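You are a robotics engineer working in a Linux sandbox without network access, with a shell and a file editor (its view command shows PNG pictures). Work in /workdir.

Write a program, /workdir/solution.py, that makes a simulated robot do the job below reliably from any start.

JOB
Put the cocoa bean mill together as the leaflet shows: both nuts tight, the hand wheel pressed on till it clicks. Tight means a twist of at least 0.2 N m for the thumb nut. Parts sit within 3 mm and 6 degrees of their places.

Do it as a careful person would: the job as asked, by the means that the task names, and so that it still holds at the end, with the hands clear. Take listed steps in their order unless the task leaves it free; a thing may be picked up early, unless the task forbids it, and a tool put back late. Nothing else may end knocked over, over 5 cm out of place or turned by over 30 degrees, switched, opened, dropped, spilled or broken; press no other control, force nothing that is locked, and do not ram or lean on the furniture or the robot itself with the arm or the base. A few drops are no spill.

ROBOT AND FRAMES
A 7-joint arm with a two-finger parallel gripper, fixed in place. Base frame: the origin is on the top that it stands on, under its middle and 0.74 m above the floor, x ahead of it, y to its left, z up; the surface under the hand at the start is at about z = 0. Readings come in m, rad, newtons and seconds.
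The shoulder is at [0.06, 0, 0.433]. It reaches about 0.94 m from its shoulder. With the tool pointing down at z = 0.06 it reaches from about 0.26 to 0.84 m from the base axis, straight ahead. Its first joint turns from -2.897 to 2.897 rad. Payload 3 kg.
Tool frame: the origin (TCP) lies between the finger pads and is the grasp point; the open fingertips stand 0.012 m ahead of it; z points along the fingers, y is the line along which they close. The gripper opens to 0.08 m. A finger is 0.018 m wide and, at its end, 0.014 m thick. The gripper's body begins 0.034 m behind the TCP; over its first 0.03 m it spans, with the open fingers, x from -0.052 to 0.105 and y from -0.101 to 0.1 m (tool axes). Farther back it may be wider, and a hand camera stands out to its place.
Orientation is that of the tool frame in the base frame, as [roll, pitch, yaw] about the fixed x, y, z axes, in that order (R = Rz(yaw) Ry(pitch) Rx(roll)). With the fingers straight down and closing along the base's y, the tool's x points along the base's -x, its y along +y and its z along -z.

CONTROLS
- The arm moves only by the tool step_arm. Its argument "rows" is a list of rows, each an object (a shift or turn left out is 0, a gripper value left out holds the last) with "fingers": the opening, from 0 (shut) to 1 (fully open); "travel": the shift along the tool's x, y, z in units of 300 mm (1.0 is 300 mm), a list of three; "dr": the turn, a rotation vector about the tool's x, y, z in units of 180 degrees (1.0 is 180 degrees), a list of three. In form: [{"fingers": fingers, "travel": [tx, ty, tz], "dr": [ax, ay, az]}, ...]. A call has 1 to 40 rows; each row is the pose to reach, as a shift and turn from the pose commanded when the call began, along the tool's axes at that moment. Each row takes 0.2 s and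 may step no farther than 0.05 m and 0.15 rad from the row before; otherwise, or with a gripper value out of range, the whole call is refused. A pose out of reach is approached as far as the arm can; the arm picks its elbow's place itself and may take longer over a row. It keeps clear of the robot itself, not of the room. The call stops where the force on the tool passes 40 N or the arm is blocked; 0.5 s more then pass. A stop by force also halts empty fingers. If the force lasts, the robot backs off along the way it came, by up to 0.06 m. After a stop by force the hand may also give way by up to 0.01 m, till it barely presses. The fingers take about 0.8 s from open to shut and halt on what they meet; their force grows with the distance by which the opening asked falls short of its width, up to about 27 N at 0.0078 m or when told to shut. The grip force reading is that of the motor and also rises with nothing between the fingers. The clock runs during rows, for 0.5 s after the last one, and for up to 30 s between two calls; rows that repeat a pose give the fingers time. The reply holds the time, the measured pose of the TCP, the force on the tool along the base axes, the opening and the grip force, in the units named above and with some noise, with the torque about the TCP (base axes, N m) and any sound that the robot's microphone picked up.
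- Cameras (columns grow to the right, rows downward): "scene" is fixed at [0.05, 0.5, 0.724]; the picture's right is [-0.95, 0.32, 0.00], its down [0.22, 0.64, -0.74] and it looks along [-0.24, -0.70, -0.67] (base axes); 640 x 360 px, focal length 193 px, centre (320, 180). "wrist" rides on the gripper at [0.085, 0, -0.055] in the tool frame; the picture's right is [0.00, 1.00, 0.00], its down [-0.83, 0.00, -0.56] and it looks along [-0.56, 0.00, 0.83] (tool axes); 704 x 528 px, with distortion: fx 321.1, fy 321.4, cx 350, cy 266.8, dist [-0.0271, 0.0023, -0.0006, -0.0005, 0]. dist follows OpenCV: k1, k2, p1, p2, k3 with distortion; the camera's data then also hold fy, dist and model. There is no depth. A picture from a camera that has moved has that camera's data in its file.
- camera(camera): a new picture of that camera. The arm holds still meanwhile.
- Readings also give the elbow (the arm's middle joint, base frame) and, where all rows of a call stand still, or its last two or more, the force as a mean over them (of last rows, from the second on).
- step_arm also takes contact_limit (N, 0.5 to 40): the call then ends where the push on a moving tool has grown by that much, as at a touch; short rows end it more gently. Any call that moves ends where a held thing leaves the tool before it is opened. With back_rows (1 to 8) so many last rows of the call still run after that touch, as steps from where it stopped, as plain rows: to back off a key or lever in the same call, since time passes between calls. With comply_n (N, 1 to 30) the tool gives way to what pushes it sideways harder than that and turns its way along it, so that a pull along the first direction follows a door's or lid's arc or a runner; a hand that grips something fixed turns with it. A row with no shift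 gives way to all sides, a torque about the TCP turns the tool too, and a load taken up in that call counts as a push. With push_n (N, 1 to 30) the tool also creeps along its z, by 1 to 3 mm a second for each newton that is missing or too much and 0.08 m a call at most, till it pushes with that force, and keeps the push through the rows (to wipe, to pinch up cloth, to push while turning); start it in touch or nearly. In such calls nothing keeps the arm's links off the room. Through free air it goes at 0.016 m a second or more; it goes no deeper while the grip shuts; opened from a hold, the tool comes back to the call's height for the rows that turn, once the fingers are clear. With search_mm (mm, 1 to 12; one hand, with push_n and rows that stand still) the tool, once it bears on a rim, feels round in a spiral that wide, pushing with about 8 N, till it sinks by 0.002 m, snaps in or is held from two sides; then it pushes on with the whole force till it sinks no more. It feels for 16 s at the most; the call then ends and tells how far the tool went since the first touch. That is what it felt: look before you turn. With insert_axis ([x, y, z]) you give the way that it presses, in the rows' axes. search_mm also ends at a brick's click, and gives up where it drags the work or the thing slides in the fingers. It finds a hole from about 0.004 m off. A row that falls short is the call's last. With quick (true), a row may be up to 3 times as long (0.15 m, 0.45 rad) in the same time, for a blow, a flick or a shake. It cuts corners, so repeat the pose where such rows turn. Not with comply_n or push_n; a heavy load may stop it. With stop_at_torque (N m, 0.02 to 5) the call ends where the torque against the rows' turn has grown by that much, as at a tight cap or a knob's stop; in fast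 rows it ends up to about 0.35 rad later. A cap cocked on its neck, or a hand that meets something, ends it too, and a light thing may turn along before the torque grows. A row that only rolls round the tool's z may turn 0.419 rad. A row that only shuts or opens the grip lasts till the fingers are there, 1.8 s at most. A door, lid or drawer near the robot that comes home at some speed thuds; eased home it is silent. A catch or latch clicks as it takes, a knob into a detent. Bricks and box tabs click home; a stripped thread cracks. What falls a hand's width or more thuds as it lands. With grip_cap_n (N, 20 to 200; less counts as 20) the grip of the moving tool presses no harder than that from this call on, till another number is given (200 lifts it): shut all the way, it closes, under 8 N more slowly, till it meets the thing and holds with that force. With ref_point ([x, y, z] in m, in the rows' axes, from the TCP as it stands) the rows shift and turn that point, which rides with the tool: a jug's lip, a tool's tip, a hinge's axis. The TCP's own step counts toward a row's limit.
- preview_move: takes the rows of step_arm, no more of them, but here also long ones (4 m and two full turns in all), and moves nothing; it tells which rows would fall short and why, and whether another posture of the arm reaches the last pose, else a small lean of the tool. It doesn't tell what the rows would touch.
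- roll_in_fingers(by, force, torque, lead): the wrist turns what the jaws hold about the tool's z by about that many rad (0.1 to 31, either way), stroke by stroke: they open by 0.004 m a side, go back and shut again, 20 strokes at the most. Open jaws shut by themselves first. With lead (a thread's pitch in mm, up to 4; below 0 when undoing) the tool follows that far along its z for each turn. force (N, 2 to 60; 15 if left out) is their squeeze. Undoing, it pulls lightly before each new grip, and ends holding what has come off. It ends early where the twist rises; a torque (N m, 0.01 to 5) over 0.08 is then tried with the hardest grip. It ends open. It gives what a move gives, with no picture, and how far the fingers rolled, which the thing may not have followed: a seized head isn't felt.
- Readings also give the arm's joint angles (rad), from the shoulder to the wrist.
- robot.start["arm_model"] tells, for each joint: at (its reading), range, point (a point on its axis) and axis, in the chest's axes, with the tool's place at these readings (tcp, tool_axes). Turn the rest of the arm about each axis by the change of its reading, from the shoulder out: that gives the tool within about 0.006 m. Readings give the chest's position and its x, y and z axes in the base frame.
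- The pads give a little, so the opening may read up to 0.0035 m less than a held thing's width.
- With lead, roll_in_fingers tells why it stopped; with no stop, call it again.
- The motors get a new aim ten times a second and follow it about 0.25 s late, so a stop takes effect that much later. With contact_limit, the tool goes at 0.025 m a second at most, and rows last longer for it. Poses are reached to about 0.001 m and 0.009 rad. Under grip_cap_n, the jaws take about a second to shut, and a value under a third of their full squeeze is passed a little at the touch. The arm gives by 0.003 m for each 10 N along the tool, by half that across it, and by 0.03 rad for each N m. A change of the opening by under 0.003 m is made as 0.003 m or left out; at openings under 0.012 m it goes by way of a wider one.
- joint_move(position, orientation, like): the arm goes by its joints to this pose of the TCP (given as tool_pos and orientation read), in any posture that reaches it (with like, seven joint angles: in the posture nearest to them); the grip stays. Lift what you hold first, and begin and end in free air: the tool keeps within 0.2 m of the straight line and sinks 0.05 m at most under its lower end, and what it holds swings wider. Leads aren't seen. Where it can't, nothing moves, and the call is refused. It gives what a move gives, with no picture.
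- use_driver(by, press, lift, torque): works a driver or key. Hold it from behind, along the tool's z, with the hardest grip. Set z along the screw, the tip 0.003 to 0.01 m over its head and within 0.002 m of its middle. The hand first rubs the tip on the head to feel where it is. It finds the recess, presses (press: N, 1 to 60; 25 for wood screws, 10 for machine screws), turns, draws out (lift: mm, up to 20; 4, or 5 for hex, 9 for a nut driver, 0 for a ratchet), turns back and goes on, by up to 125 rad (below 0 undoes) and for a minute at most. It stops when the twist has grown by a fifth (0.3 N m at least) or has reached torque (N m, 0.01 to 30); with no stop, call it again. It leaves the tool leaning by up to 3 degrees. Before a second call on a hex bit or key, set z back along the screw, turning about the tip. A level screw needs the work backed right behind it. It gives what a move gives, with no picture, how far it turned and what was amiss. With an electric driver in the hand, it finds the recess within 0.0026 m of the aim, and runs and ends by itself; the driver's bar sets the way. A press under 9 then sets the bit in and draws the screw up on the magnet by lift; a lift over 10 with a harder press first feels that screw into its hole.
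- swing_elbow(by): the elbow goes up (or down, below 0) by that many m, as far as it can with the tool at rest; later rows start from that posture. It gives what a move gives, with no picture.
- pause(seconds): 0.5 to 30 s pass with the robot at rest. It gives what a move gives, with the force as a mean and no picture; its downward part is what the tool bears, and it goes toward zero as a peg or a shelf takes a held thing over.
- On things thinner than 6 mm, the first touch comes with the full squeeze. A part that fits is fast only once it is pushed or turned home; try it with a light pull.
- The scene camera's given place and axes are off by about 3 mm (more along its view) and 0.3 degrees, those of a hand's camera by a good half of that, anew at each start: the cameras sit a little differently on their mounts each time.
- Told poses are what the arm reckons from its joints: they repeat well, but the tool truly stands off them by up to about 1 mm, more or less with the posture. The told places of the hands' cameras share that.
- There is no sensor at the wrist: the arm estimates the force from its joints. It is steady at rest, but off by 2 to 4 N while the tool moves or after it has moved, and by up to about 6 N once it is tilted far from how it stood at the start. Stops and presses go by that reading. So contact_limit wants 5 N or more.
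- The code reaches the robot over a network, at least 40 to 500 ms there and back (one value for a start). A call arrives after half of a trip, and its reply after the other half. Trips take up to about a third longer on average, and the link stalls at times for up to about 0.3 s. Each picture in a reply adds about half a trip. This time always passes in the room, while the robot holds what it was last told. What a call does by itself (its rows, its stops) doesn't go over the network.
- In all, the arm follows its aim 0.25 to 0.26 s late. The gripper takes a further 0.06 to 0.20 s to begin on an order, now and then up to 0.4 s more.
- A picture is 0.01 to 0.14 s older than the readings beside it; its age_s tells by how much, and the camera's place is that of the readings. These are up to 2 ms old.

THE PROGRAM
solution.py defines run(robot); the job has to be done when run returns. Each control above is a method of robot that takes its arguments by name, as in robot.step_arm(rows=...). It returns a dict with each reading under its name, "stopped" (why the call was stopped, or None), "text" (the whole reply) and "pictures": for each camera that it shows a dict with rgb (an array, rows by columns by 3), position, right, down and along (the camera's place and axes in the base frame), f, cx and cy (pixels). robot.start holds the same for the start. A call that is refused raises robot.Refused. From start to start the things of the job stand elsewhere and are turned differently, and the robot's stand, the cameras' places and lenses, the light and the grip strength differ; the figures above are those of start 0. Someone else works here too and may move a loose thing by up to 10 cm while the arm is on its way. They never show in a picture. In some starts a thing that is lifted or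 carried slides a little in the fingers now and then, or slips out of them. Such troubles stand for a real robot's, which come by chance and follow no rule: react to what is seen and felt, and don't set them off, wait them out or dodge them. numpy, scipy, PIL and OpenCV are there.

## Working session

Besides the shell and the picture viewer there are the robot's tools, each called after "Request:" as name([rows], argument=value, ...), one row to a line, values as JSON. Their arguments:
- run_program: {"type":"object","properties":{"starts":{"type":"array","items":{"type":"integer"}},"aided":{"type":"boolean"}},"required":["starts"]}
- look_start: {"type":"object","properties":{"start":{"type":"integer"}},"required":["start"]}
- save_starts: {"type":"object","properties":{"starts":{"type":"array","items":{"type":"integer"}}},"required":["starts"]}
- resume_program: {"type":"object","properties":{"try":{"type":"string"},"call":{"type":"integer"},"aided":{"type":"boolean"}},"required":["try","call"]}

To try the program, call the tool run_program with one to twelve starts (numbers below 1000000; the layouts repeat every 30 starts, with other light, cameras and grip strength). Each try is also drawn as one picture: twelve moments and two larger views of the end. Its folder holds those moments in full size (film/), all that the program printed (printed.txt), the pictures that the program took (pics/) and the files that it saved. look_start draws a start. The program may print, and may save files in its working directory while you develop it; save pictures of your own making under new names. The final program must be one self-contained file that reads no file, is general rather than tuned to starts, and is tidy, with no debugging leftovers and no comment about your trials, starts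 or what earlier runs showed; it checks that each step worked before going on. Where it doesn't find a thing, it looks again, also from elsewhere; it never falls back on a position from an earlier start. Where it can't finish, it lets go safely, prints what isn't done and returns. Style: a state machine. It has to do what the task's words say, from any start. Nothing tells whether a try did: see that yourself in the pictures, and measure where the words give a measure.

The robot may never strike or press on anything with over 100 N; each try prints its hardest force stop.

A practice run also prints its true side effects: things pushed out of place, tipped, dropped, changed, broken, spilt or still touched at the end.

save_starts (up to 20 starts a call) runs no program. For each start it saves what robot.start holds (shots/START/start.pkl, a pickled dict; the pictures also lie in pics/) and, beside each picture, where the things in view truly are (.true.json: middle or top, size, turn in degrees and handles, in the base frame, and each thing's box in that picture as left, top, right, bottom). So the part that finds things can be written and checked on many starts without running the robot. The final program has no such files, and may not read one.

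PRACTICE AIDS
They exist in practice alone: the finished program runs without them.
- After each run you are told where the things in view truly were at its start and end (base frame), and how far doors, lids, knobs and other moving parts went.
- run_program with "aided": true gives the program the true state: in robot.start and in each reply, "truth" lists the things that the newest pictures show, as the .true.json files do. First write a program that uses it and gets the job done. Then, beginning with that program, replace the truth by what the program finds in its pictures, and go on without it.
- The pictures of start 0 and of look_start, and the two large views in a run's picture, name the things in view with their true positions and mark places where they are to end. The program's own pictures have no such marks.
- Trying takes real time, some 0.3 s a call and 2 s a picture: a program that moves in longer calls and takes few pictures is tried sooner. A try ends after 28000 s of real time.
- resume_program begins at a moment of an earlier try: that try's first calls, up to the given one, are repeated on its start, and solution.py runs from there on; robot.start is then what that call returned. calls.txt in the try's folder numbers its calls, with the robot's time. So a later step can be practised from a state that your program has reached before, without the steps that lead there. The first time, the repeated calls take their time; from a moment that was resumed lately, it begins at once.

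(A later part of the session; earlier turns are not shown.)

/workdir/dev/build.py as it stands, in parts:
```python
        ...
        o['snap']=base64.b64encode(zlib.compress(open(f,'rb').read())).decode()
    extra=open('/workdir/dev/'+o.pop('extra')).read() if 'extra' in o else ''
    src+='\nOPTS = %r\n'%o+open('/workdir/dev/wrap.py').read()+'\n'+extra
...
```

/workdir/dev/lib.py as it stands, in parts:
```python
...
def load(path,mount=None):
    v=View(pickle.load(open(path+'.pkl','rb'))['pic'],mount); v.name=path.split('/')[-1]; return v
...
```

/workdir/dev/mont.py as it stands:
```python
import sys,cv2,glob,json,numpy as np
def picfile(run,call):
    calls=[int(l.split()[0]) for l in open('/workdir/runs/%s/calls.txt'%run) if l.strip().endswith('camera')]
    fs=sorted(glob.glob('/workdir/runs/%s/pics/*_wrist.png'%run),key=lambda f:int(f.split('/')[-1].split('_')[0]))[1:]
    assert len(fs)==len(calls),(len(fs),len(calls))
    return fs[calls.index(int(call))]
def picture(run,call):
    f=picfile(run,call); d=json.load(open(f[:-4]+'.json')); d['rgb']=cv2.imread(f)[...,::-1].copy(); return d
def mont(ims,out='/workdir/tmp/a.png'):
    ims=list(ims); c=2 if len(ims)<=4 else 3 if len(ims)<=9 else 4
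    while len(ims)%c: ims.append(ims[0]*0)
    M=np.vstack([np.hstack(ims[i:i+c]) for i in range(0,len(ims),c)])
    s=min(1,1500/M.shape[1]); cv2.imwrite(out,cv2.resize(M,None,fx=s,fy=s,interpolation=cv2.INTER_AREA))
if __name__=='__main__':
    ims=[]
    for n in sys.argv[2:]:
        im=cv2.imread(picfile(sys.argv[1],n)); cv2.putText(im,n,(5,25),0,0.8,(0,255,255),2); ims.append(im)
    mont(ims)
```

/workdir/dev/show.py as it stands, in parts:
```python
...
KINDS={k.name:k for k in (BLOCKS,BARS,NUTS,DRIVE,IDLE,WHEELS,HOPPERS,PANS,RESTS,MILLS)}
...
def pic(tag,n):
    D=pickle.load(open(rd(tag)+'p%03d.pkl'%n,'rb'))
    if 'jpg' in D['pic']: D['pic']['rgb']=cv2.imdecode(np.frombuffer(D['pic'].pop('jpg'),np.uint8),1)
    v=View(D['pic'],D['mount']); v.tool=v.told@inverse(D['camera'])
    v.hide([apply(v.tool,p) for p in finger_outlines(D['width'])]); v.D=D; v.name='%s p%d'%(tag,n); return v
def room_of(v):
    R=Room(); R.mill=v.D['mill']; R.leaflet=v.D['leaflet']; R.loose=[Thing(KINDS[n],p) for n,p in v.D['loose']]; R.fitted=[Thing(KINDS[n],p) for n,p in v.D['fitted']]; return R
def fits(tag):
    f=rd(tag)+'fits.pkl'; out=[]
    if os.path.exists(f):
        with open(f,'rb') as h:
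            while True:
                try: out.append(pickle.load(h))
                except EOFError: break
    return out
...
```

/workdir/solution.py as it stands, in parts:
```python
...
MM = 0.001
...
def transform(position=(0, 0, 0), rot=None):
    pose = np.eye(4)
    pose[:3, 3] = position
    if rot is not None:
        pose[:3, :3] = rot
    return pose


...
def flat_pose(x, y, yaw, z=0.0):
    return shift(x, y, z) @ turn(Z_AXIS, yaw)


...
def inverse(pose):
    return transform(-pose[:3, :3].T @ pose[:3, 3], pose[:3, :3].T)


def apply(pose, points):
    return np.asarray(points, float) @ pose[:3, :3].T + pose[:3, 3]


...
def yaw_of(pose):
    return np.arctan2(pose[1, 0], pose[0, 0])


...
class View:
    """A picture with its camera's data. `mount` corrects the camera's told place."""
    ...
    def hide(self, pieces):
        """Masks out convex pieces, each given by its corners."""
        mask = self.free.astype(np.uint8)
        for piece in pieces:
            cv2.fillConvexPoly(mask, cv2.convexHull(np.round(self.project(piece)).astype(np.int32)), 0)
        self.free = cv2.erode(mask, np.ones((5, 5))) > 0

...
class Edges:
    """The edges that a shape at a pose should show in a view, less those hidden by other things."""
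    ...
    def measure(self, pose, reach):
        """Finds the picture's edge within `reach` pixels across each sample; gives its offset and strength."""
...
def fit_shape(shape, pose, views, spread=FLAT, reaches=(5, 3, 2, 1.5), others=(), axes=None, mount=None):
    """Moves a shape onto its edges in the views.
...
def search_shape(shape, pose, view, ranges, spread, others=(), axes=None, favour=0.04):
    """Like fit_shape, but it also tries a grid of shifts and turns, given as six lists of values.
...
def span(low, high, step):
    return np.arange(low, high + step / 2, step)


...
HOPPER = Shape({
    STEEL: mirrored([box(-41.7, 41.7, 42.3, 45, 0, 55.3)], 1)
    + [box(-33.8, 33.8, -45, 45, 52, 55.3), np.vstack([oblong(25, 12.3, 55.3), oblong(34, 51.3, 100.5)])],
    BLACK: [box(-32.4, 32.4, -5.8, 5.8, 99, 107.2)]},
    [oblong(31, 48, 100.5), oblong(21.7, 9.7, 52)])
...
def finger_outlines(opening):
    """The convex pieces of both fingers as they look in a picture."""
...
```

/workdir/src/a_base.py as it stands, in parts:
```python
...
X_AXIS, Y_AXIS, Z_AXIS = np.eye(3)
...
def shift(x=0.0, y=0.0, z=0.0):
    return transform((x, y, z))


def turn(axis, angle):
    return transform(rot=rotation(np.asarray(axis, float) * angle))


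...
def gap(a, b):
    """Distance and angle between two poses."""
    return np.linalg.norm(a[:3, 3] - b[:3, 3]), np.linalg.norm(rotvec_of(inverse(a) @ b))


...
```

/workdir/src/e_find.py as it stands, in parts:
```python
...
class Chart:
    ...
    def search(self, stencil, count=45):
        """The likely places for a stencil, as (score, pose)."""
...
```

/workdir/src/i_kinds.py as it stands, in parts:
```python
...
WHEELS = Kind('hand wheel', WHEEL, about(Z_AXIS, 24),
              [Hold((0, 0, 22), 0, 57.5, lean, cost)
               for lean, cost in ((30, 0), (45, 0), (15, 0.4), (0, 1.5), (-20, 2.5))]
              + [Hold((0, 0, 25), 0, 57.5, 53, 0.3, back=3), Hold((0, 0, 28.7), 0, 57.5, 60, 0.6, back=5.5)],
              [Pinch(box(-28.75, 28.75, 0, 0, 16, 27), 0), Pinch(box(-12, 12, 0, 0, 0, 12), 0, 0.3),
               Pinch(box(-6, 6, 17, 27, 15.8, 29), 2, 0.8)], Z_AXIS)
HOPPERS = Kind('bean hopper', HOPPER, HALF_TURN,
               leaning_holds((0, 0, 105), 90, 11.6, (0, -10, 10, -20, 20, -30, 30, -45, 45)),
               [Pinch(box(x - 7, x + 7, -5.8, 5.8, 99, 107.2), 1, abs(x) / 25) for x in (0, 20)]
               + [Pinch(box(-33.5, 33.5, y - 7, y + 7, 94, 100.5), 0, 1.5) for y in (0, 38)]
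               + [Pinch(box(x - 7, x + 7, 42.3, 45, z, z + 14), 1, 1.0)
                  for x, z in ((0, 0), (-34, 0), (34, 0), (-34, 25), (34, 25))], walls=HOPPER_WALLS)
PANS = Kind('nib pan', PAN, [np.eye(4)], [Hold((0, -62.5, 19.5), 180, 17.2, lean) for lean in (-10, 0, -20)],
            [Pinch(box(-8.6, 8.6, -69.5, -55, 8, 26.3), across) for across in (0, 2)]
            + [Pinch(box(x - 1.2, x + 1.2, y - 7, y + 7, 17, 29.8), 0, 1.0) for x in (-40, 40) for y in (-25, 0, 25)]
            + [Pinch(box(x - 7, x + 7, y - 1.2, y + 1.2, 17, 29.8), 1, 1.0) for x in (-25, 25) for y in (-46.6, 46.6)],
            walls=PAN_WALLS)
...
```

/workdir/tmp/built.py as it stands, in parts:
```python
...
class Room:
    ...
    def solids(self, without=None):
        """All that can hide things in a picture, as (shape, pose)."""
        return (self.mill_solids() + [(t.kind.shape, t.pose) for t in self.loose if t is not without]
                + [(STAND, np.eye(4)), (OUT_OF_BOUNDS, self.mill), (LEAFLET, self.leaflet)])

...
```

View /workdir/tmp/b.png

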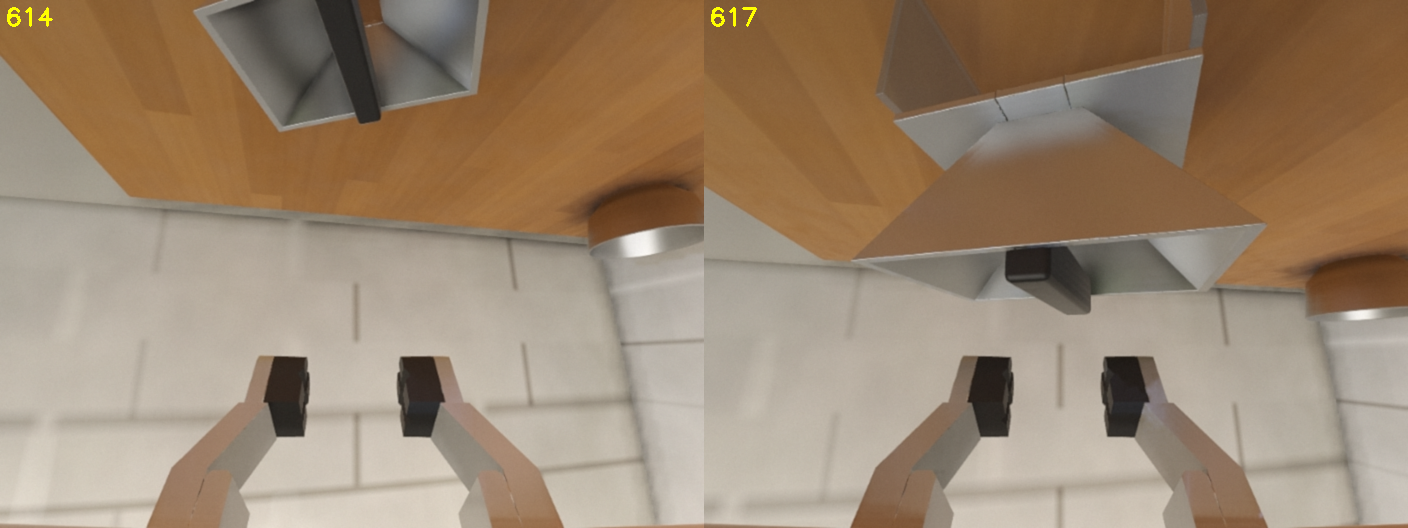

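View /workdir/tmp/a.png

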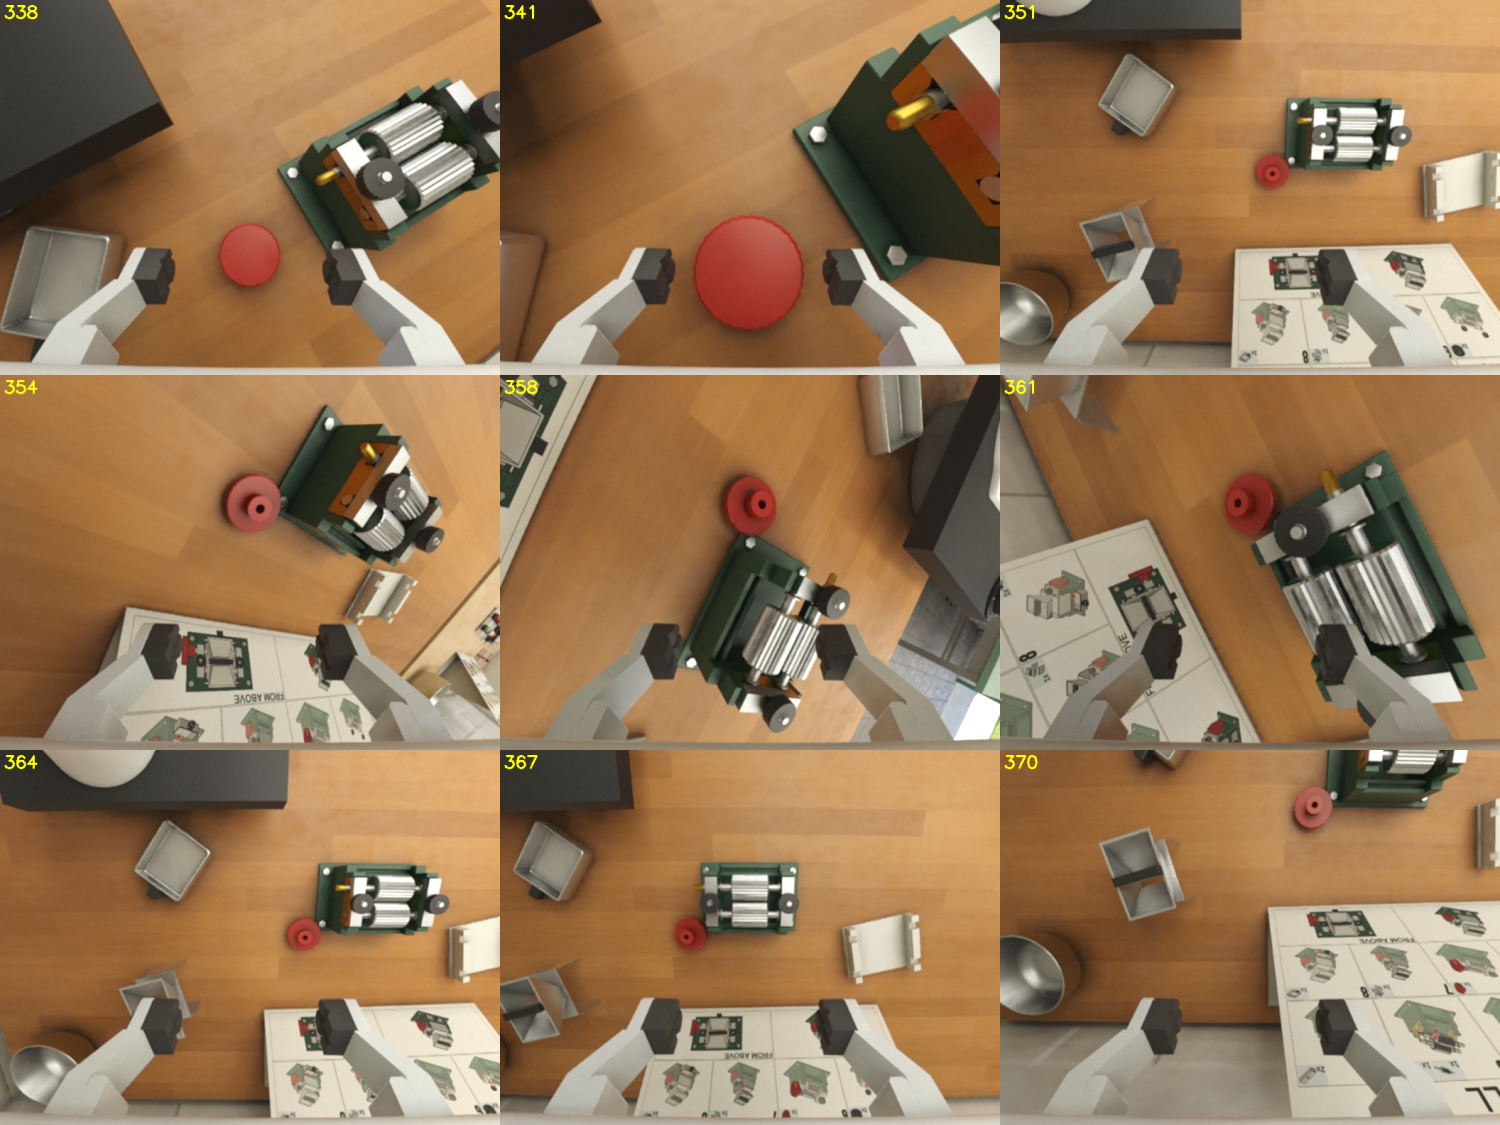

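```bash
cd /workdir && export OMP_NUM_THREADS=1 OPENBLAS_NUM_THREADS=1 && cat dev/show.py | head -40; cat > dev/t101.py <<'E'
import sys; sys.path[:0]=['/workdir','/workdir/dev']
from solution import *
from mont import *
np.set_printoptions(suppress=True,precision=1,linewidth=200)
CAM=transform((0.085,0,-0.055),np.c_[[0,1,0],[-0.829,0,-0.559],[-0.559,0,0.829]])
def view(run,n,width):
    v=View(picture(run,n)); tool=v.told@inverse(CAM); v.hide([apply(tool,p) for p in finger_outlines(width)]); return v
def draw(v,shape,pose,others=()):
    im=v.rgb[...,::-1].copy(); e=Edges(shape,pose,v,others); e.measure(pose,1.5)
    for p,s,o in zip(e.pixels,e.strength,e.offset):
        g=s*(abs(o)<0.75); cv2.circle(im,tuple(np.round(p).astype(int)),1,(0,int(255*g),int(255*(1-g))),-1)
    return im
if __name__=='__main__':
  ims=[]
  for yaw in (-108,-18):
    pose=flat_pose(0.823,0.423,np.radians(yaw))
    for n in (614,617):
        v=view('026_start101',n,0.028)
        ranges = span(-0.004, 0.004, MM), span(-0.004, 0.004, MM), [0], [0], [0], span(-0.06, 0.06, 0.03)
        fit=search_shape(HOPPER,pose,v,ranges,(0.002,0.002,0,0,0,0.03))
        f2=fit_shape(HOPPER,fit.pose,[v],(0.002,0.002,0.001,0.005,0.005,0.03))
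        print(yaw,n,fit.score,fit.samples,fit.pose[:3,3]*1000,np.degrees(yaw_of(fit.pose)),f2.score,f2.pose[:3,3]*1000)
        ims.append(draw(v,HOPPER,fit.pose))
  mont(ims)
E
python3 dev/t101.py
```

```text
from lib import *
KINDS={k.name:k for k in (BLOCKS,BARS,NUTS,DRIVE,IDLE,WHEELS,HOPPERS,PANS,RESTS,MILLS)}
def rd(tag):
    if '_' in tag: return sorted(glob.glob('/workdir/runs/%s_start%s'%tuple(tag.split('_'))))[-1]+'/'
    return sorted(glob.glob('/workdir/runs/'+(tag+'*' if len(tag)==3 and tag[0]=='0' or tag[0]=='r' and 0 else tag[1:]+'_*' if tag[0]=='r' else '*_start'+tag)))[-1]+'/'
def pic(tag,n):
    D=pickle.load(open(rd(tag)+'p%03d.pkl'%n,'rb'))
    if 'jpg' in D['pic']: D['pic']['rgb']=cv2.imdecode(np.frombuffer(D['pic'].pop('jpg'),np.uint8),1)
    v=View(D['pic'],D['mount']); v.tool=v.told@inverse(D['camera'])
    v.hide([apply(v.tool,p) for p in finger_outlines(D['width'])]); v.D=D; v.name='%s p%d'%(tag,n); return v
def room_of(v):
    R=Room(); R.mill=v.D['mill']; R.leaflet=v.D['leaflet']; R.loose=[Thing(KINDS[n],p) for n,p in v.D['loose']]; R.fitted=[Thing(KINDS[n],p) for n,p in v.D['fitted']]; return R
def fits(tag):
    f=rd(tag)+'fits.pkl'; out=[]
    if os.path.exists(f):
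        with open(f,'rb') as h:
            while True:
                try: out.append(pickle.load(h))
                except EOFError: break
    return out
if __name__=='__main__':
    ims=[]; full='-f' in sys.argv; raw='-r' in sys.argv; size=400
    for a in [a for a in sys.argv[1:] if not a.startswith('-')]:
        tag,ns=a.split(':')
        for n in map(int,ns.split(',')):
            v=pic(tag,n); F=[(KINDS[k].shape,p) for i,k,p,w in fits(tag) if i==n]
            if not F and v.D['thing']:
                k=KINDS[v.D['thing'][0]]; F=[(k.shape,v.tool@v.D['held'] if v.D['held'] is not None else v.D['thing'][1])]
            if full:
                im=np.ascontiguousarray(v.rgb[...,::-1]).copy()
                for sh,T in ([] if raw else F):
                    e=Edges(sh,T,v,[o for o in F if o[0] is not sh],step=3); e.place(T)
                    for p in e.pixels: cv2.circle(im,(int(p[0]*16),int(p[1]*16)),10,(255,0,255),-1,cv2.LINE_AA,4)
                cv2.putText(im,v.name,(3,14),0,0.5,(0,255,255),1); ims.append(im)
            else: ims.append(overlay(v,F,size=size,pad=40))
    grid(ims,min(len(ims),2 if full else 4))
-108 614 0.6620787688741078 297 [821.2 421.1   0. ] -107.93544506324436 0.8549934195478758 [822.5 422.4  -1.4]
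-108 617 0.30373419360639803 1243 [820.4 422.    0. ] -107.73346204723505 0.39687697606125044 [822.4 423.1  -1.5]
-18 614 0.015743261789260752 319 [822.7 422.9   0. ] -17.914891367720244 0.018171466146902324 [822.7 422.8   0. ]
-18 617 0.0446765547785983 994 [822.8 423.5   0. ] -17.00660490200375 0.0401420533386487 [822.7 423.5   0. ]
```

View /workdir/tmp/a.png

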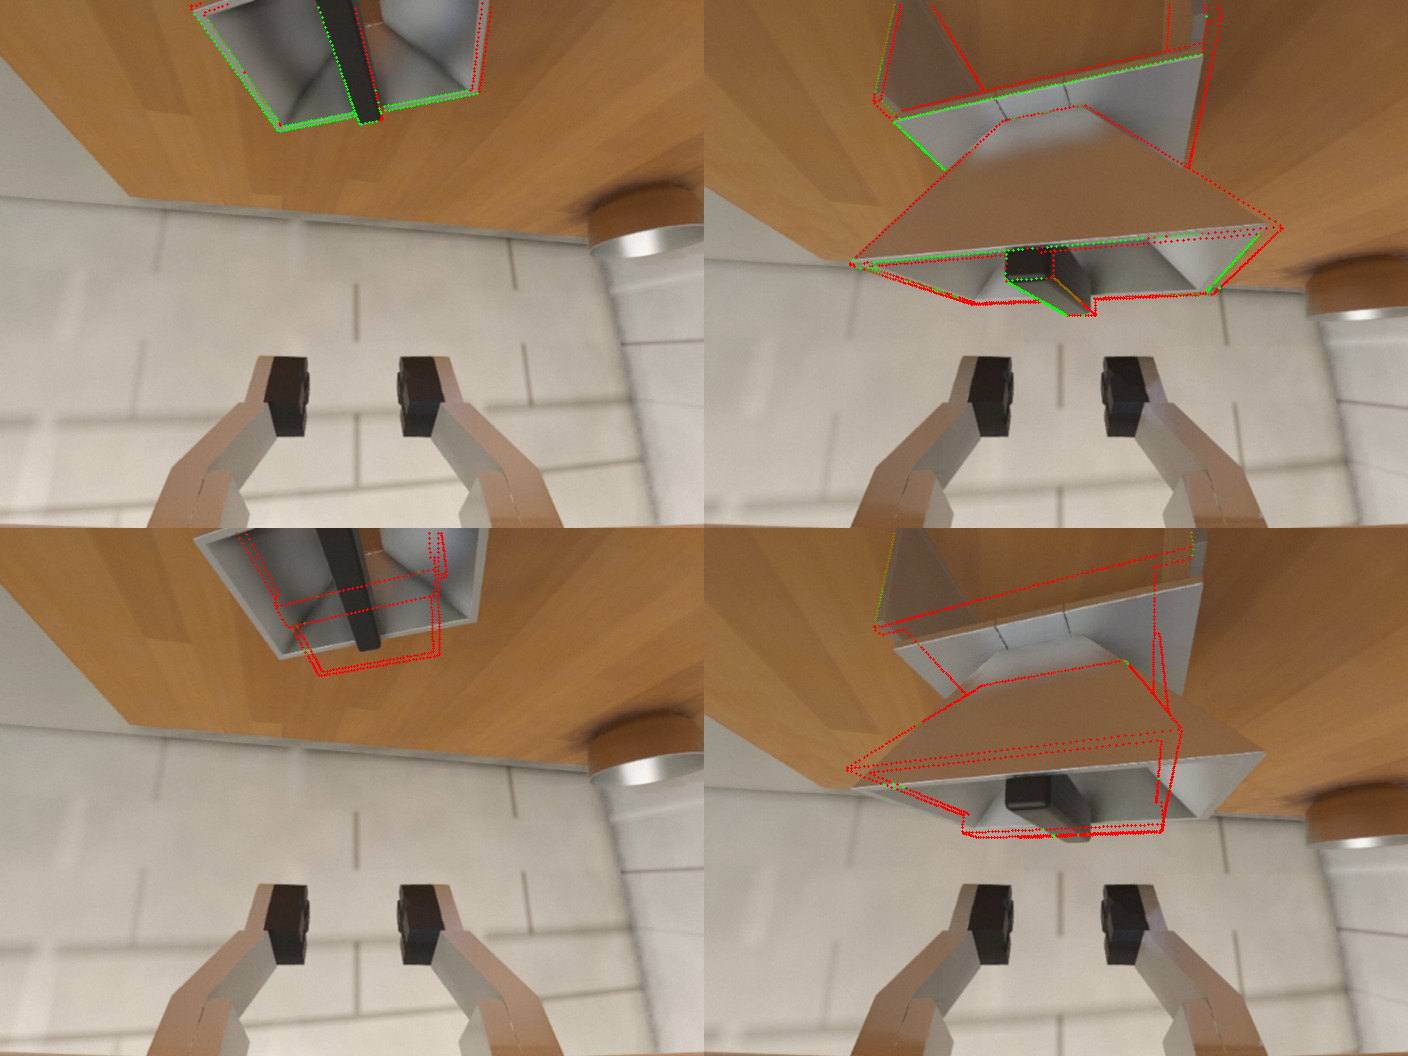

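```bash
cd /workdir && export OMP_NUM_THREADS=1 OPENBLAS_NUM_THREADS=1 && cat dev/lib.py | head -20; ls runs/025_start83 | head -3; python3 - <<'E'
import glob,re
rows=[]
for f in sorted(glob.glob('/workdir/runs/02[0-5]_*/log.txt')):
    step=''
    for l in open(f):
        if l.startswith('['): step=l.split('] ')[1].split(' t=')[0]
        m=re.match(r'\s+p(\d+) (see_thing|see_held) ([\d.]+) n(\d+)',l)
        if m: rows.append((float(m[3]),int(m[4]),m[2],step,f.split('/')[-2],m[1]))
print(len(rows))
for r in sorted(rows):
    if r[0]<0.47 and r[1]>30: print(r)
E
```

```text
import glob, pickle, json, os, sys
_src=''.join(open(f).read() for f in sorted(glob.glob('/workdir/src/*.py')))
open('/workdir/tmp/built.py','w').write(_src)
exec(compile(_src,'/workdir/tmp/built.py','exec'))
np.set_printoptions(suppress=True,precision=4,linewidth=170)
def load(path,mount=None):
    v=View(pickle.load(open(path+'.pkl','rb'))['pic'],mount); v.name=path.split('/')[-1]; return v
def fingers_mask(v):
    m=np.ones((528,704),np.uint8)
    cv2.fillPoly(m,[np.array([[0,528],[0,470],[160,345],[228,345],[242,400],[220,445],[150,528]]),np.array([[704,528],[704,470],[540,345],[472,345],[458,400],[480,445],[550,528]]),np.array([[0,505],[704,505],[704,528],[0,528]])],0)
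    v.free=m>0
def overlay(v,items,size=600,pad=25,gain=0.75,center=None):
    E=[]
    for sh,T in items:
        e=Edges(sh,T,v,[o for o in items if o[0] is not sh or o[1] is not T],step=1.5); e.place(T); E.append(e.pixels)
    P=np.vstack(E)
    if len(P)==0: P=np.array([[0,0],[704,528.]])
    Q=E[0] if len(E[0]) else P
    c=(Q.min(0)+Q.max(0))/2; h=(Q.max(0)-Q.min(0)).max()/2+pad; s=size/(2*h)
    M=np.array([[s,0,size/2-s*c[0]],[0,s,size/2-s*c[1]]])
calls.txt
film.png
fits.pkl
5258
(0.0, 124, 'see_thing', 'right clamp bar', '021_start61', '047')
(0.0, 132, 'see_thing', 'left thumb nut', '021_start70', '060')
(0.0, 163, 'see_thing', 'right clamp bar', '021_start70', '047')
(0.0, 213, 'see_thing', 'right bearing block', '025_start83', '014')
(0.0, 304, 'see_thing', 'left bearing block', '022_start73', '011')
(0.0, 313, 'see_thing', 'left bearing block', '022_start70', '010')
(0.0, 321, 'see_thing', 'left bearing block', '020_start38', '010')
(0.0, 326, 'see_thing', 'left bearing block', '025_start93', '010')
(0.0, 345, 'see_thing', 'right bearing block', '025_start87', '015')
(0.01, 394, 'see_thing', 'right bearing block', '025_start86', '017')
(0.01, 630, 'see_thing', 'bean hopper', '020_start38', '059')
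(0.02, 196, 'see_thing', 'left clamp bar', '020_start39', '037')
(0.03, 309, 'see_thing', 'right bearing block', '022_start74', '015')
(0.03, 312, 'see_thing', 'right bearing block', '021_start71', '025')
(0.03, 333, 'see_thing', 'nib pan', '021_start64', '082')
(0.07, 304, 'see_thing', 'left bearing block', '021_start67', '010')
(0.1, 359, 'see_thing', 'nib pan', '021_start63', '097')
(0.11, 346, 'see_thing', 'nib pan', '021_start67', '106')
(0.11, 347, 'see_thing', 'nib pan', '021_start66', '116')
(0.11, 421, 'see_held', 'right bearing block', '025_start83', '021')
(0.15, 356, 'see_thing', 'nib pan', '021_start63', '075')
(0.24, 237, 'see_thing', 'idle roller', '021_start68', '050')
(0.25, 240, 'see_thing', 'idle roller', '021_start68', '042')
(0.25, 422, 'see_held', 'right bearing block', '022_start75', '016')
(0.27, 234, 'see_thing', 'idle roller', '021_start68', '054')
(0.27, 413, 'see_held', 'right bearing block', '022_start77', '022')
(0.28, 235, 'see_thing', 'idle roller', '021_start68', '046')
(0.28, 243, 'see_thing', 'idle roller', '021_start68', '038')
(0.31, 334, 'see_thing', 'nib pan', '020_start51', '061')
(0.31, 374, 'see_thing', 'nib pan', '021_start66', '101')
(0.32, 120, 'see_held', 'nib pan', '021_start67', '129')
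(0.32, 347, 'see_thing', 'nib pan', '021_start64', '088')
(0.32, 375, 'see_thing', 'nib pan', '021_start67', '121')
(0.33, 88, 'see_held', 'nib pan', '021_start63', '082')
(0.33, 111, 'see_held', 'nib pan', '021_start66', '085')
(0.33, 348, 'see_thing', 'nib pan', '021_start66', '066')
(0.34, 85, 'see_held', 'nib pan', '021_start66', '079')
(0.34, 116, 'see_held', 'nib pan', '021_start63', '094')
(0.35, 102, 'see_held', 'nib pan', '021_start63', '067')
(0.35, 116, 'see_held', 'nib pan', '021_start63', '093')
(0.35, 123, 'see_held', 'nib pan', '021_start70', '106')
(0.35, 347, 'see_thing', 'nib pan', '021_start66', '072')
(0.35, 632, 'see_thing', 'bean hopper', '023_start81', '075')
(0.35, 632, 'see_thing', 'bean hopper', '023_start81', '095')
(0.35, 635, 'see_thing', 'bean hopper', '023_start81', '135')
(0.36, 88, 'see_held', 'nib pan', '021_start66', '093')
(0.36, 100, 'see_held', 'nib pan', '021_start67', '138')
(0.36, 109, 'see_held', 'nib pan', '021_start66', '084')
(0.36, 110, 'see_held', 'nib pan', '021_start66', '083')
(0.36, 114, 'see_held', 'nib pan', '021_start63', '105')
(0.36, 116, 'see_held', 'nib pan', '021_start63', '091')
(0.36, 116, 'see_held', 'nib pan', '021_start63', '092')
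(0.36, 118, 'see_held', 'nib pan', '021_start67', '128')
(0.36, 333, 'see_thing', 'nib pan', '020_start38', '070')
(0.36, 341, 'see_thing', 'nib pan', '022_start73', '077')
(0.36, 634, 'see_thing', 'bean hopper', '023_start81', '115')
(0.36, 635, 'see_thing', 'bean hopper', '023_start81', '125')
(0.37, 100, 'see_held', 'right thumb nut', '025_start88', '058')
(0.37, 102, 'see_held', 'nib pan', '021_start67', '137')
(0.37, 114, 'see_held', 'nib pan', '021_start63', '104')
(0.37, 633, 'see_thing', 'bean hopper', '023_start81', '110')
(0.37, 633, 'see_thing', 'bean hopper', '023_start81', '130')
(0.37, 1247, 'see_thing', 'bean hopper', '020_start33', '059')
(0.38, 109, 'see_held', 'nib pan', '021_start66', '108')
(0.38, 114, 'see_held', 'nib pan', '021_start66', '123')
(0.38, 121, 'see_held', 'nib pan', '021_start67', '089')
(0.38, 122, 'see_held', 'nib pan', '021_start70', '100')
(0.38, 352, 'see_thing', 'nib pan', '021_start63', '089')
(0.38, 353, 'see_thing', 'nib pan', '021_start66', '082')
(0.38, 633, 'see_thing', 'bean hopper', '023_start81', '105')
(0.38, 718, 'see_thing', 'nib pan', '020_start50', '064')
(0.39, 88, 'see_held', 'nib pan', '021_start63', '083')
(0.39, 92, 'see_held', 'nib pan', '021_start67', '081')
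(0.39, 114, 'see_held', 'nib pan', '021_start63', '090')
(0.39, 114, 'see_held', 'nib pan', '021_start66', '124')
(0.39, 122, 'see_held', 'nib pan', '021_start67', '090')
(0.39, 171, 'see_held', 'right thumb nut', '025_start88', '061')
(0.39, 337, 'see_thing', 'nib pan', '020_start51', '066')
(0.39, 341, 'see_thing', 'nib pan', '021_start64', '094')
(0.39, 342, 'see_thing', 'nib pan', '024_start81', '081')
(0.39, 348, 'see_thing', 'nib pan', '021_start66', '122')
(0.39, 635, 'see_thing', 'bean hopper', '023_start81', '090')
(0.4, 312, 'see_thing', 'nib pan', '020_start50', '067')
(0.4, 349, 'see_thing', 'nib pan', '021_start63', '081')
(0.4, 351, 'see_thing', 'nib pan', '021_start66', '092')
(0.4, 351, 'see_thing', 'nib pan', '021_start66', '107')
(0.4, 426, 'see_thing', 'nib pan', '021_start66', '115')
(0.4, 568, 'see_thing', 'bean hopper', '024_start81', '075')
(0.4, 628, 'see_thing', 'bean hopper', '023_start81', '080')
(0.4, 629, 'see_thing', 'bean hopper', '023_start81', '120')
(0.4, 635, 'see_thing', 'bean hopper', '023_start81', '085')
(0.4, 1276, 'see_thing', 'bean hopper', '024_start81', '076')
(0.41, 121, 'see_held', 'nib pan', '021_start67', '093')
(0.41, 122, 'see_held', 'nib pan', '021_start67', '094')
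(0.41, 317, 'see_thing', 'hand wheel', '020_start38', '051')
(0.41, 351, 'see_thing', 'nib pan', '022_start75', '083')
(0.41, 439, 'see_thing', 'nib pan', '021_start66', '100')
(0.41, 459, 'see_thing', 'nib pan', '021_start67', '120')
(0.41, 629, 'see_thing', 'bean hopper', '023_start81', '100')
(0.41, 922, 'see_thing', 'bean hopper', '022_start81', '063')
(0.41, 1298, 'see_held', 'bean hopper', '021_start63', '059')
(0.41, 1300, 'see_thing', 'bean hopper', '022_start77', '075')
(0.41, 1304, 'see_held', 'bean hopper', '021_start63', '060')
(0.42, 132, 'see_held', 'nib pan', '025_start90', '070')
(0.42, 288, 'see_thing', 'hand wheel', '021_start63', '053')
(0.42, 336, 'see_thing', 'nib pan', '021_start69', '093')
(0.42, 339, 'see_thing', 'hand wheel', '022_start76', '074')
(0.42, 341, 'see_thing', 'nib pan', '025_start85', '075')
(0.42, 348, 'see_thing', 'nib pan', '021_start66', '078')
(0.42, 348, 'see_thing', 'nib pan', '021_start67', '127')
(0.42, 440, 'see_thing', 'nib pan', '021_start63', '096')
(0.42, 987, 'see_thing', 'bean hopper', '025_start86', '069')
(0.42, 1245, 'see_thing', 'bean hopper', '021_start63', '058')
(0.43, 72, 'see_thing', 'right thumb nut', '025_start88', '056')
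(0.43, 79, 'see_held', 'nib pan', '021_start63', '068')
(0.43, 115, 'see_held', 'nib pan', '021_start67', '134')
(0.43, 121, 'see_held', 'nib pan', '021_start67', '091')
(0.43, 127, 'see_held', 'nib pan', '021_start66', '080')
(0.43, 288, 'see_thing', 'hand wheel', '025_start84', '054')
(0.43, 339, 'see_thing', 'nib pan', '022_start72', '069')
(0.43, 345, 'see_thing', 'nib pan', '021_start64', '107')
(0.43, 352, 'see_thing', 'nib pan', '021_start63', '103')
(0.43, 355, 'see_thing', 'nib pan', '025_start84', '067')
(0.43, 356, 'see_thing', 'nib pan', '021_start67', '132')
(0.43, 442, 'see_thing', 'nib pan', '021_start67', '105')
(0.43, 673, 'see_held', 'nib pan', '025_start91', '064')
(0.43, 890, 'see_thing', 'bean hopper', '020_start38', '057')
(0.43, 1126, 'see_thing', 'bean hopper', '021_start64', '077')
(0.44, 116, 'see_held', 'nib pan', '021_start69', '094')
(0.44, 122, 'see_held', 'nib pan', '021_start67', '092')
(0.44, 328, 'see_thing', 'right thumb nut', '021_start64', '051')
(0.44, 331, 'see_thing', 'nib pan', '020_start39', '069')
(0.44, 349, 'see_thing', 'nib pan', '021_start67', '112')
(0.44, 443, 'see_thing', 'nib pan', '021_start63', '074')
(0.44, 457, 'see_thing', 'nib pan', '021_start67', '087')
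(0.44, 905, 'see_thing', 'bean hopper', '025_start88', '080')
(0.44, 1019, 'see_thing', 'bean hopper', '025_start90', '064')
(0.45, 101, 'see_held', 'nib pan', '021_start67', '135')
(0.45, 101, 'see_held', 'nib pan', '021_start67', '136')
(0.45, 115, 'see_held', 'nib pan', '021_start67', '133')
(0.45, 346, 'see_thing', 'nib pan', '021_start67', '097')
(0.45, 354, 'see_thing', 'nib pan', '025_start91', '066')
(0.45, 375, 'see_thing', 'nib pan', '021_start67', '088')
(0.45, 817, 'see_thing', 'bean hopper', '025_start89', '055')
(0.45, 822, 'see_thing', 'nib pan', '025_start91', '063')
(0.46, 88, 'see_held', 'nib pan', '021_start66', '109')
(0.46, 102, 'see_held', 'nib pan', '021_start64', '095')
(0.46, 106, 'see_held', 'nib pan', '021_start67', '099')
(0.46, 127, 'see_held', 'nib pan', '021_start70', '103')
(0.46, 134, 'see_thing', 'right thumb nut', '025_start88', '057')
(0.46, 259, 'see_held', 'idle roller', '021_start63', '030')
(0.46, 781, 'see_held', 'nib pan', '020_start38', '068')
(0.46, 880, 'see_thing', 'bean hopper', '023_start81', '069')
```

```bash
cd /workdir/dev && export OMP_NUM_THREADS=1 OPENBLAS_NUM_THREADS=1 && cat > negs.py <<'E'
from show import *
import collections
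rng=np.random.default_rng(int(sys.argv[1])); out=[]
for d in sorted(glob.glob('/workdir/runs/%s_*'%sys.argv[2])):
    tag=d.split('/')[-1].replace('start','')
    for n,k,pose,who in fits(tag):
        if who!='see_thing': continue
        kind=KINDS[k]
        if kind not in (PANS,HOPPERS,WHEELS) and rng.random()<0.6: continue
        v=pic(tag,n); R=room_of(v)
        me=min(R.loose,key=lambda t:gap(t.pose,pose)[0]+(t.kind is not kind))
        ranges = span(-0.004, 0.004, MM), span(-0.004, 0.004, MM), [0], [0], [0], span(-0.06, 0.06, 0.03)
        for j in range(4):
            a=rng.uniform(0,6.28); r=rng.uniform(0.008,0.04)*(j>0); yaw=rng.normal()*0.3*(j==3)
            P=shift(r*np.cos(a),r*np.sin(a))@shift(*pose[:3,3])@turn(Z_AXIS,yaw)@shift(*-pose[:3,3])@pose
            f=search_shape(kind.shape,P,v,ranges,(0.002,0.002,0,0,0,0.03),R.solids(me))
            out.append((k,j,gap(f.pose,pose)[0],f.score,f.samples,tag,n))
pickle.dump(out,open('/workdir/tmp/negs%s.pkl'%sys.argv[1],'wb'))
E
(timeout 550 python3 negs.py 1 025 & timeout 550 python3 negs.py 2 022; wait); python3 - <<'E'
import pickle,numpy as np
o=pickle.load(open('/workdir/tmp/negs1.pkl','rb'))+pickle.load(open('/workdir/tmp/negs2.pkl','rb'))
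for k in sorted({r[0] for r in o}):
    pos=sorted((round(r[3],2),r[4]) for r in o if r[0]==k and r[1]==0 and r[4]>30 and r[3]>0.15)
    neg=sorted((round(r[3],2),r[4],round(r[2]*1000)) for r in o if r[0]==k and r[2]>0.004 and r[4]>30)
    print(k,len(pos),len(neg)); print('  pos',[tuple(map(float,p)) for p in pos[:6]]); print('  neg',[tuple(map(float,p)) for p in neg[-9:]], np.percentile([n[0] for n in neg],[50,90,97]))
E
```

```text
bean hopper 64 184
  pos [(0.41, 918.0), (0.42, 987.0), (0.44, 817.0), (0.44, 905.0), (0.44, 1019.0), (0.45, 1003.0)]
  neg [(0.34, 359.0, 12.0), (0.36, 366.0, 21.0), (0.37, 437.0, 10.0), (0.37, 661.0, 9.0), (0.38, 243.0, 8.0), (0.38, 371.0, 19.0), (0.39, 395.0, 12.0), (0.4, 377.0, 11.0), (0.46, 512.0, 6.0)] [0.11 0.29 0.37]
bearing block 56 169
  pos [(0.54, 298.0), (0.58, 319.0), (0.6, 215.0), (0.61, 330.0), (0.61, 440.0), (0.62, 305.0)]
  neg [(0.38, 205.0, 7.0), (0.38, 230.0, 11.0), (0.38, 314.0, 16.0), (0.4, 204.0, 21.0), (0.42, 200.0, 9.0), (0.42, 204.0, 14.0), (0.44, 204.0, 14.0), (0.45, 166.0, 20.0), (0.48, 206.0, 8.0)] [0.16   0.332  0.3992]
clamp bar 49 141
  pos [(0.64, 176.0), (0.67, 231.0), (0.69, 141.0), (0.73, 242.0), (0.74, 231.0), (0.76, 242.0)]
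  neg [(0.55, 187.0, 8.0), (0.58, 122.0, 9.0), (0.58, 191.0, 6.0), (0.59, 124.0, 5.0), (0.59, 124.0, 9.0), (0.6, 124.0, 9.0), (0.6, 126.0, 5.0), (0.63, 187.0, 7.0), (0.65, 122.0, 7.0)] [0.25 0.51 0.59]
drive roller 18 53
  pos [(0.56, 265.0), (0.62, 261.0), (0.63, 265.0), (0.64, 266.0), (0.66, 270.0), (0.66, 394.0)]
  neg [(0.3, 266.0, 16.0), (0.31, 389.0, 13.0), (0.33, 266.0, 15.0), (0.34, 397.0, 19.0), (0.35, 260.0, 13.0), (0.36, 264.0, 6.0), (0.37, 386.0, 14.0), (0.38, 260.0, 14.0), (0.43, 258.0, 13.0)] [0.24   0.338  0.3744]
hand wheel 50 139
  pos [(0.43, 288.0), (0.44, 339.0), (0.55, 288.0), (0.56, 348.0), (0.59, 222.0), (0.59, 288.0)]
  neg [(0.09, 344.0, 13.0), (0.1, 192.0, 8.0), (0.11, 288.0, 9.0), (0.12, 192.0, 4.0), (0.12, 192.0, 6.0), (0.12, 192.0, 15.0), (0.12, 288.0, 27.0), (0.14, 233.0, 6.0), (0.19, 218.0, 4.0)] [0.02 0.08 0.12]
idle roller 21 62
  pos [(0.66, 253.0), (0.69, 234.0), (0.7, 233.0), (0.72, 235.0), (0.72, 240.0), (0.73, 202.0)]
  neg [(0.3, 359.0, 16.0), (0.31, 363.0, 16.0), (0.31, 372.0, 16.0), (0.32, 367.0, 8.0), (0.33, 367.0, 15.0), (0.34, 253.0, 33.0), (0.34, 370.0, 17.0), (0.35, 236.0, 14.0), (0.4, 229.0, 13.0)] [0.225  0.31   0.3417]
nib pan 70 199
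  pos [(0.38, 341.0), (0.41, 341.0), (0.42, 339.0), (0.43, 355.0), (0.44, 354.0), (0.45, 341.0)]
  neg [(0.38, 396.0, 17.0), (0.38, 492.0, 27.0), (0.39, 485.0, 28.0), (0.4, 500.0, 28.0), (0.41, 377.0, 21.0), (0.41, 382.0, 9.0), (0.43, 267.0, 22.0), (0.45, 398.0, 18.0), (0.46, 416.0, 7.0)] [0.12   0.302  0.3906]
thumb nut 50 148
  pos [(0.57, 106.0), (0.66, 132.0), (0.72, 132.0), (0.73, 134.0), (0.74, 134.0), (0.77, 132.0)]
  neg [(0.2, 79.0, 4.0), (0.21, 79.0, 10.0), (0.21, 132.0, 10.0), (0.23, 78.0, 9.0), (0.23, 132.0, 9.0), (0.24, 79.0, 9.0), (0.25, 78.0, 9.0), (0.26, 79.0, 4.0), (0.27, 79.0, 9.0)] [0.08 0.18 0.23]
```

```bash
cd /workdir && python3 - <<'E'
import glob,re
tot=0
for f in sorted(glob.glob('/workdir/runs/0[12][0-9]_*/log.txt')):
    L=open(f).read().split('\n'); tot+=1
    for i,l in enumerate(L):
        if l.startswith('[lost]'):
            prev=[x for x in L[:i] if x.startswith('   #')][-1]
            pl=[x for x in L[:i] if x.startswith('   plan')]
            st=[x for x in L[:i] if x.startswith('[')][-1].split(']')[0]
            fo=[x for x in L[i:] if x.startswith('   found')]
            print(f.split('/')[-2],st,(pl[-1][8:60] if pl else ''),'| at',re.search(r'-> (\[.*?\])',prev)[1],'|',fo[0][9:] if fo else None)
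print(tot)
E
```

```text
017_start12 [pick  | at [  63.5 -170.4  138.3] | None
019_start0 [pick  | at [-60.3 127.4 126.9] | None
019_start0 [carry  | at [114.3 -17.   99.3] | None
019_start9 [pick  | at [-133.1   56.1  120.3] | None
019_start9 [pick  | at [ -37.6 -202.1  138.7] | None
020_start33 [pick  | at [-223.9  146.7  140.2] | None
020_start33 [pick  | at [-420.4  201.2  144.3] | None
020_start36 [pick  | at [-224.7   31.7  141.2] | None
020_start39 [pick  | at [-205.1 -316.   144.9] | None
020_start47 [line_up  | at [ 51.6   0.7 138.9] | None
020_start47 [line_up  | at [ 51.   -0.9 140.1] | None
020_start50 [line_up  | at [114.5 -18.3  73.5] | None
020_start51 [line_up  | at [ 50.7   0.4 139.4] | None
020_start51 [pick  | at [ 194.6 -230.4  147.2] | None
021_start64 [carry hand wheel at [-179.8 -219.8    0. ] tilt 0 w58 o70  | at [-179.6 -219.7   52.3] | hand wheel at [-179.4 -219.9   21.2] up [0.0, 0.0, 1.0]
021_start65 [carry clamp bar at [-160.3 -259.4   12. ] tilt 0 w16 o28 l | at [-141.9 -201.3   78.1] | clamp bar at [-154.6 -235.1    6. ] up [0.0, 0.0, 1.0]
021_start68 [carry bearing block at [-187.4   24.7    0. ] tilt 0 w16 o | at [-187.9   23.7   47.9] | bearing block at [-187.7   22.6    8. ] up [0.0, 0.0, 1.0]
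022_start72 [carry bean hopper at [380.   26.8   0. ] tilt 0 w12 o24 le | at [346.8   9.3 164.4] | bean hopper at [363.4  64.2  71.6] up [0.0, 0.0, 1.0]
022_start75 [carry bearing block at [-139.4 -283.6    0. ] tilt 0 w16 o | at [-138.7 -284.4   46.4] | bearing block at [-138.5 -283.8    8. ] up [0.0, 0.0, 1.0]
022_start76 [carry thumb nut at [ 69.3 -87.9   0. ] tilt 0 w27 o39 lean | at [-182.  -135.5   57.7] | thumb nut at [-237.   -91.4    8.8] up [0.0, 0.0, 1.0]
022_start76 [carry hand wheel at [299.2  67.9   0. ] tilt 0 w58 o70 lea | at [147.2  27.7 115.5] | hand wheel at [209.7 -47.2   7.8] up [0.0, 0.0, -1.0]
022_start77 [carry bearing block at [135.9 -85.4   0. ] tilt 0 w16 o28  | at [136.3 -84.8  48.1] | bearing block at [105.6 -93.8   8. ] up [1.0, 0.0, 0.0]
022_start81 [carry bean hopper at [  73.  -179.4    0. ] tilt 0 w12 o24 | at [ 48.  -88.5 246.4] | None
025_start83 [carry clamp bar at [ -91.1 -125.3    0. ] tilt 0 w16 o28 l | at [ -90.3 -125.    45.8] | clamp bar at [ -97.9 -123.7    8. ] up [1.0, 0.0, 0.0]
025_start83 [carry nib pan at [258.5  93.3   0. ] tilt 0 w17 o29 lean 0 | at [220.   46.9 209.4] | nib pan at [231.6  67.3  15. ] up [0.0, 0.0, 1.0]
025_start88 [carry thumb nut at [269.5  45.3   0. ] tilt 0 w27 o39 lean | at [-179.6  100.9  231.1] | thumb nut at [-184.9   93.9    6.2] up [0.0, 0.0, -1.0]
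56
```

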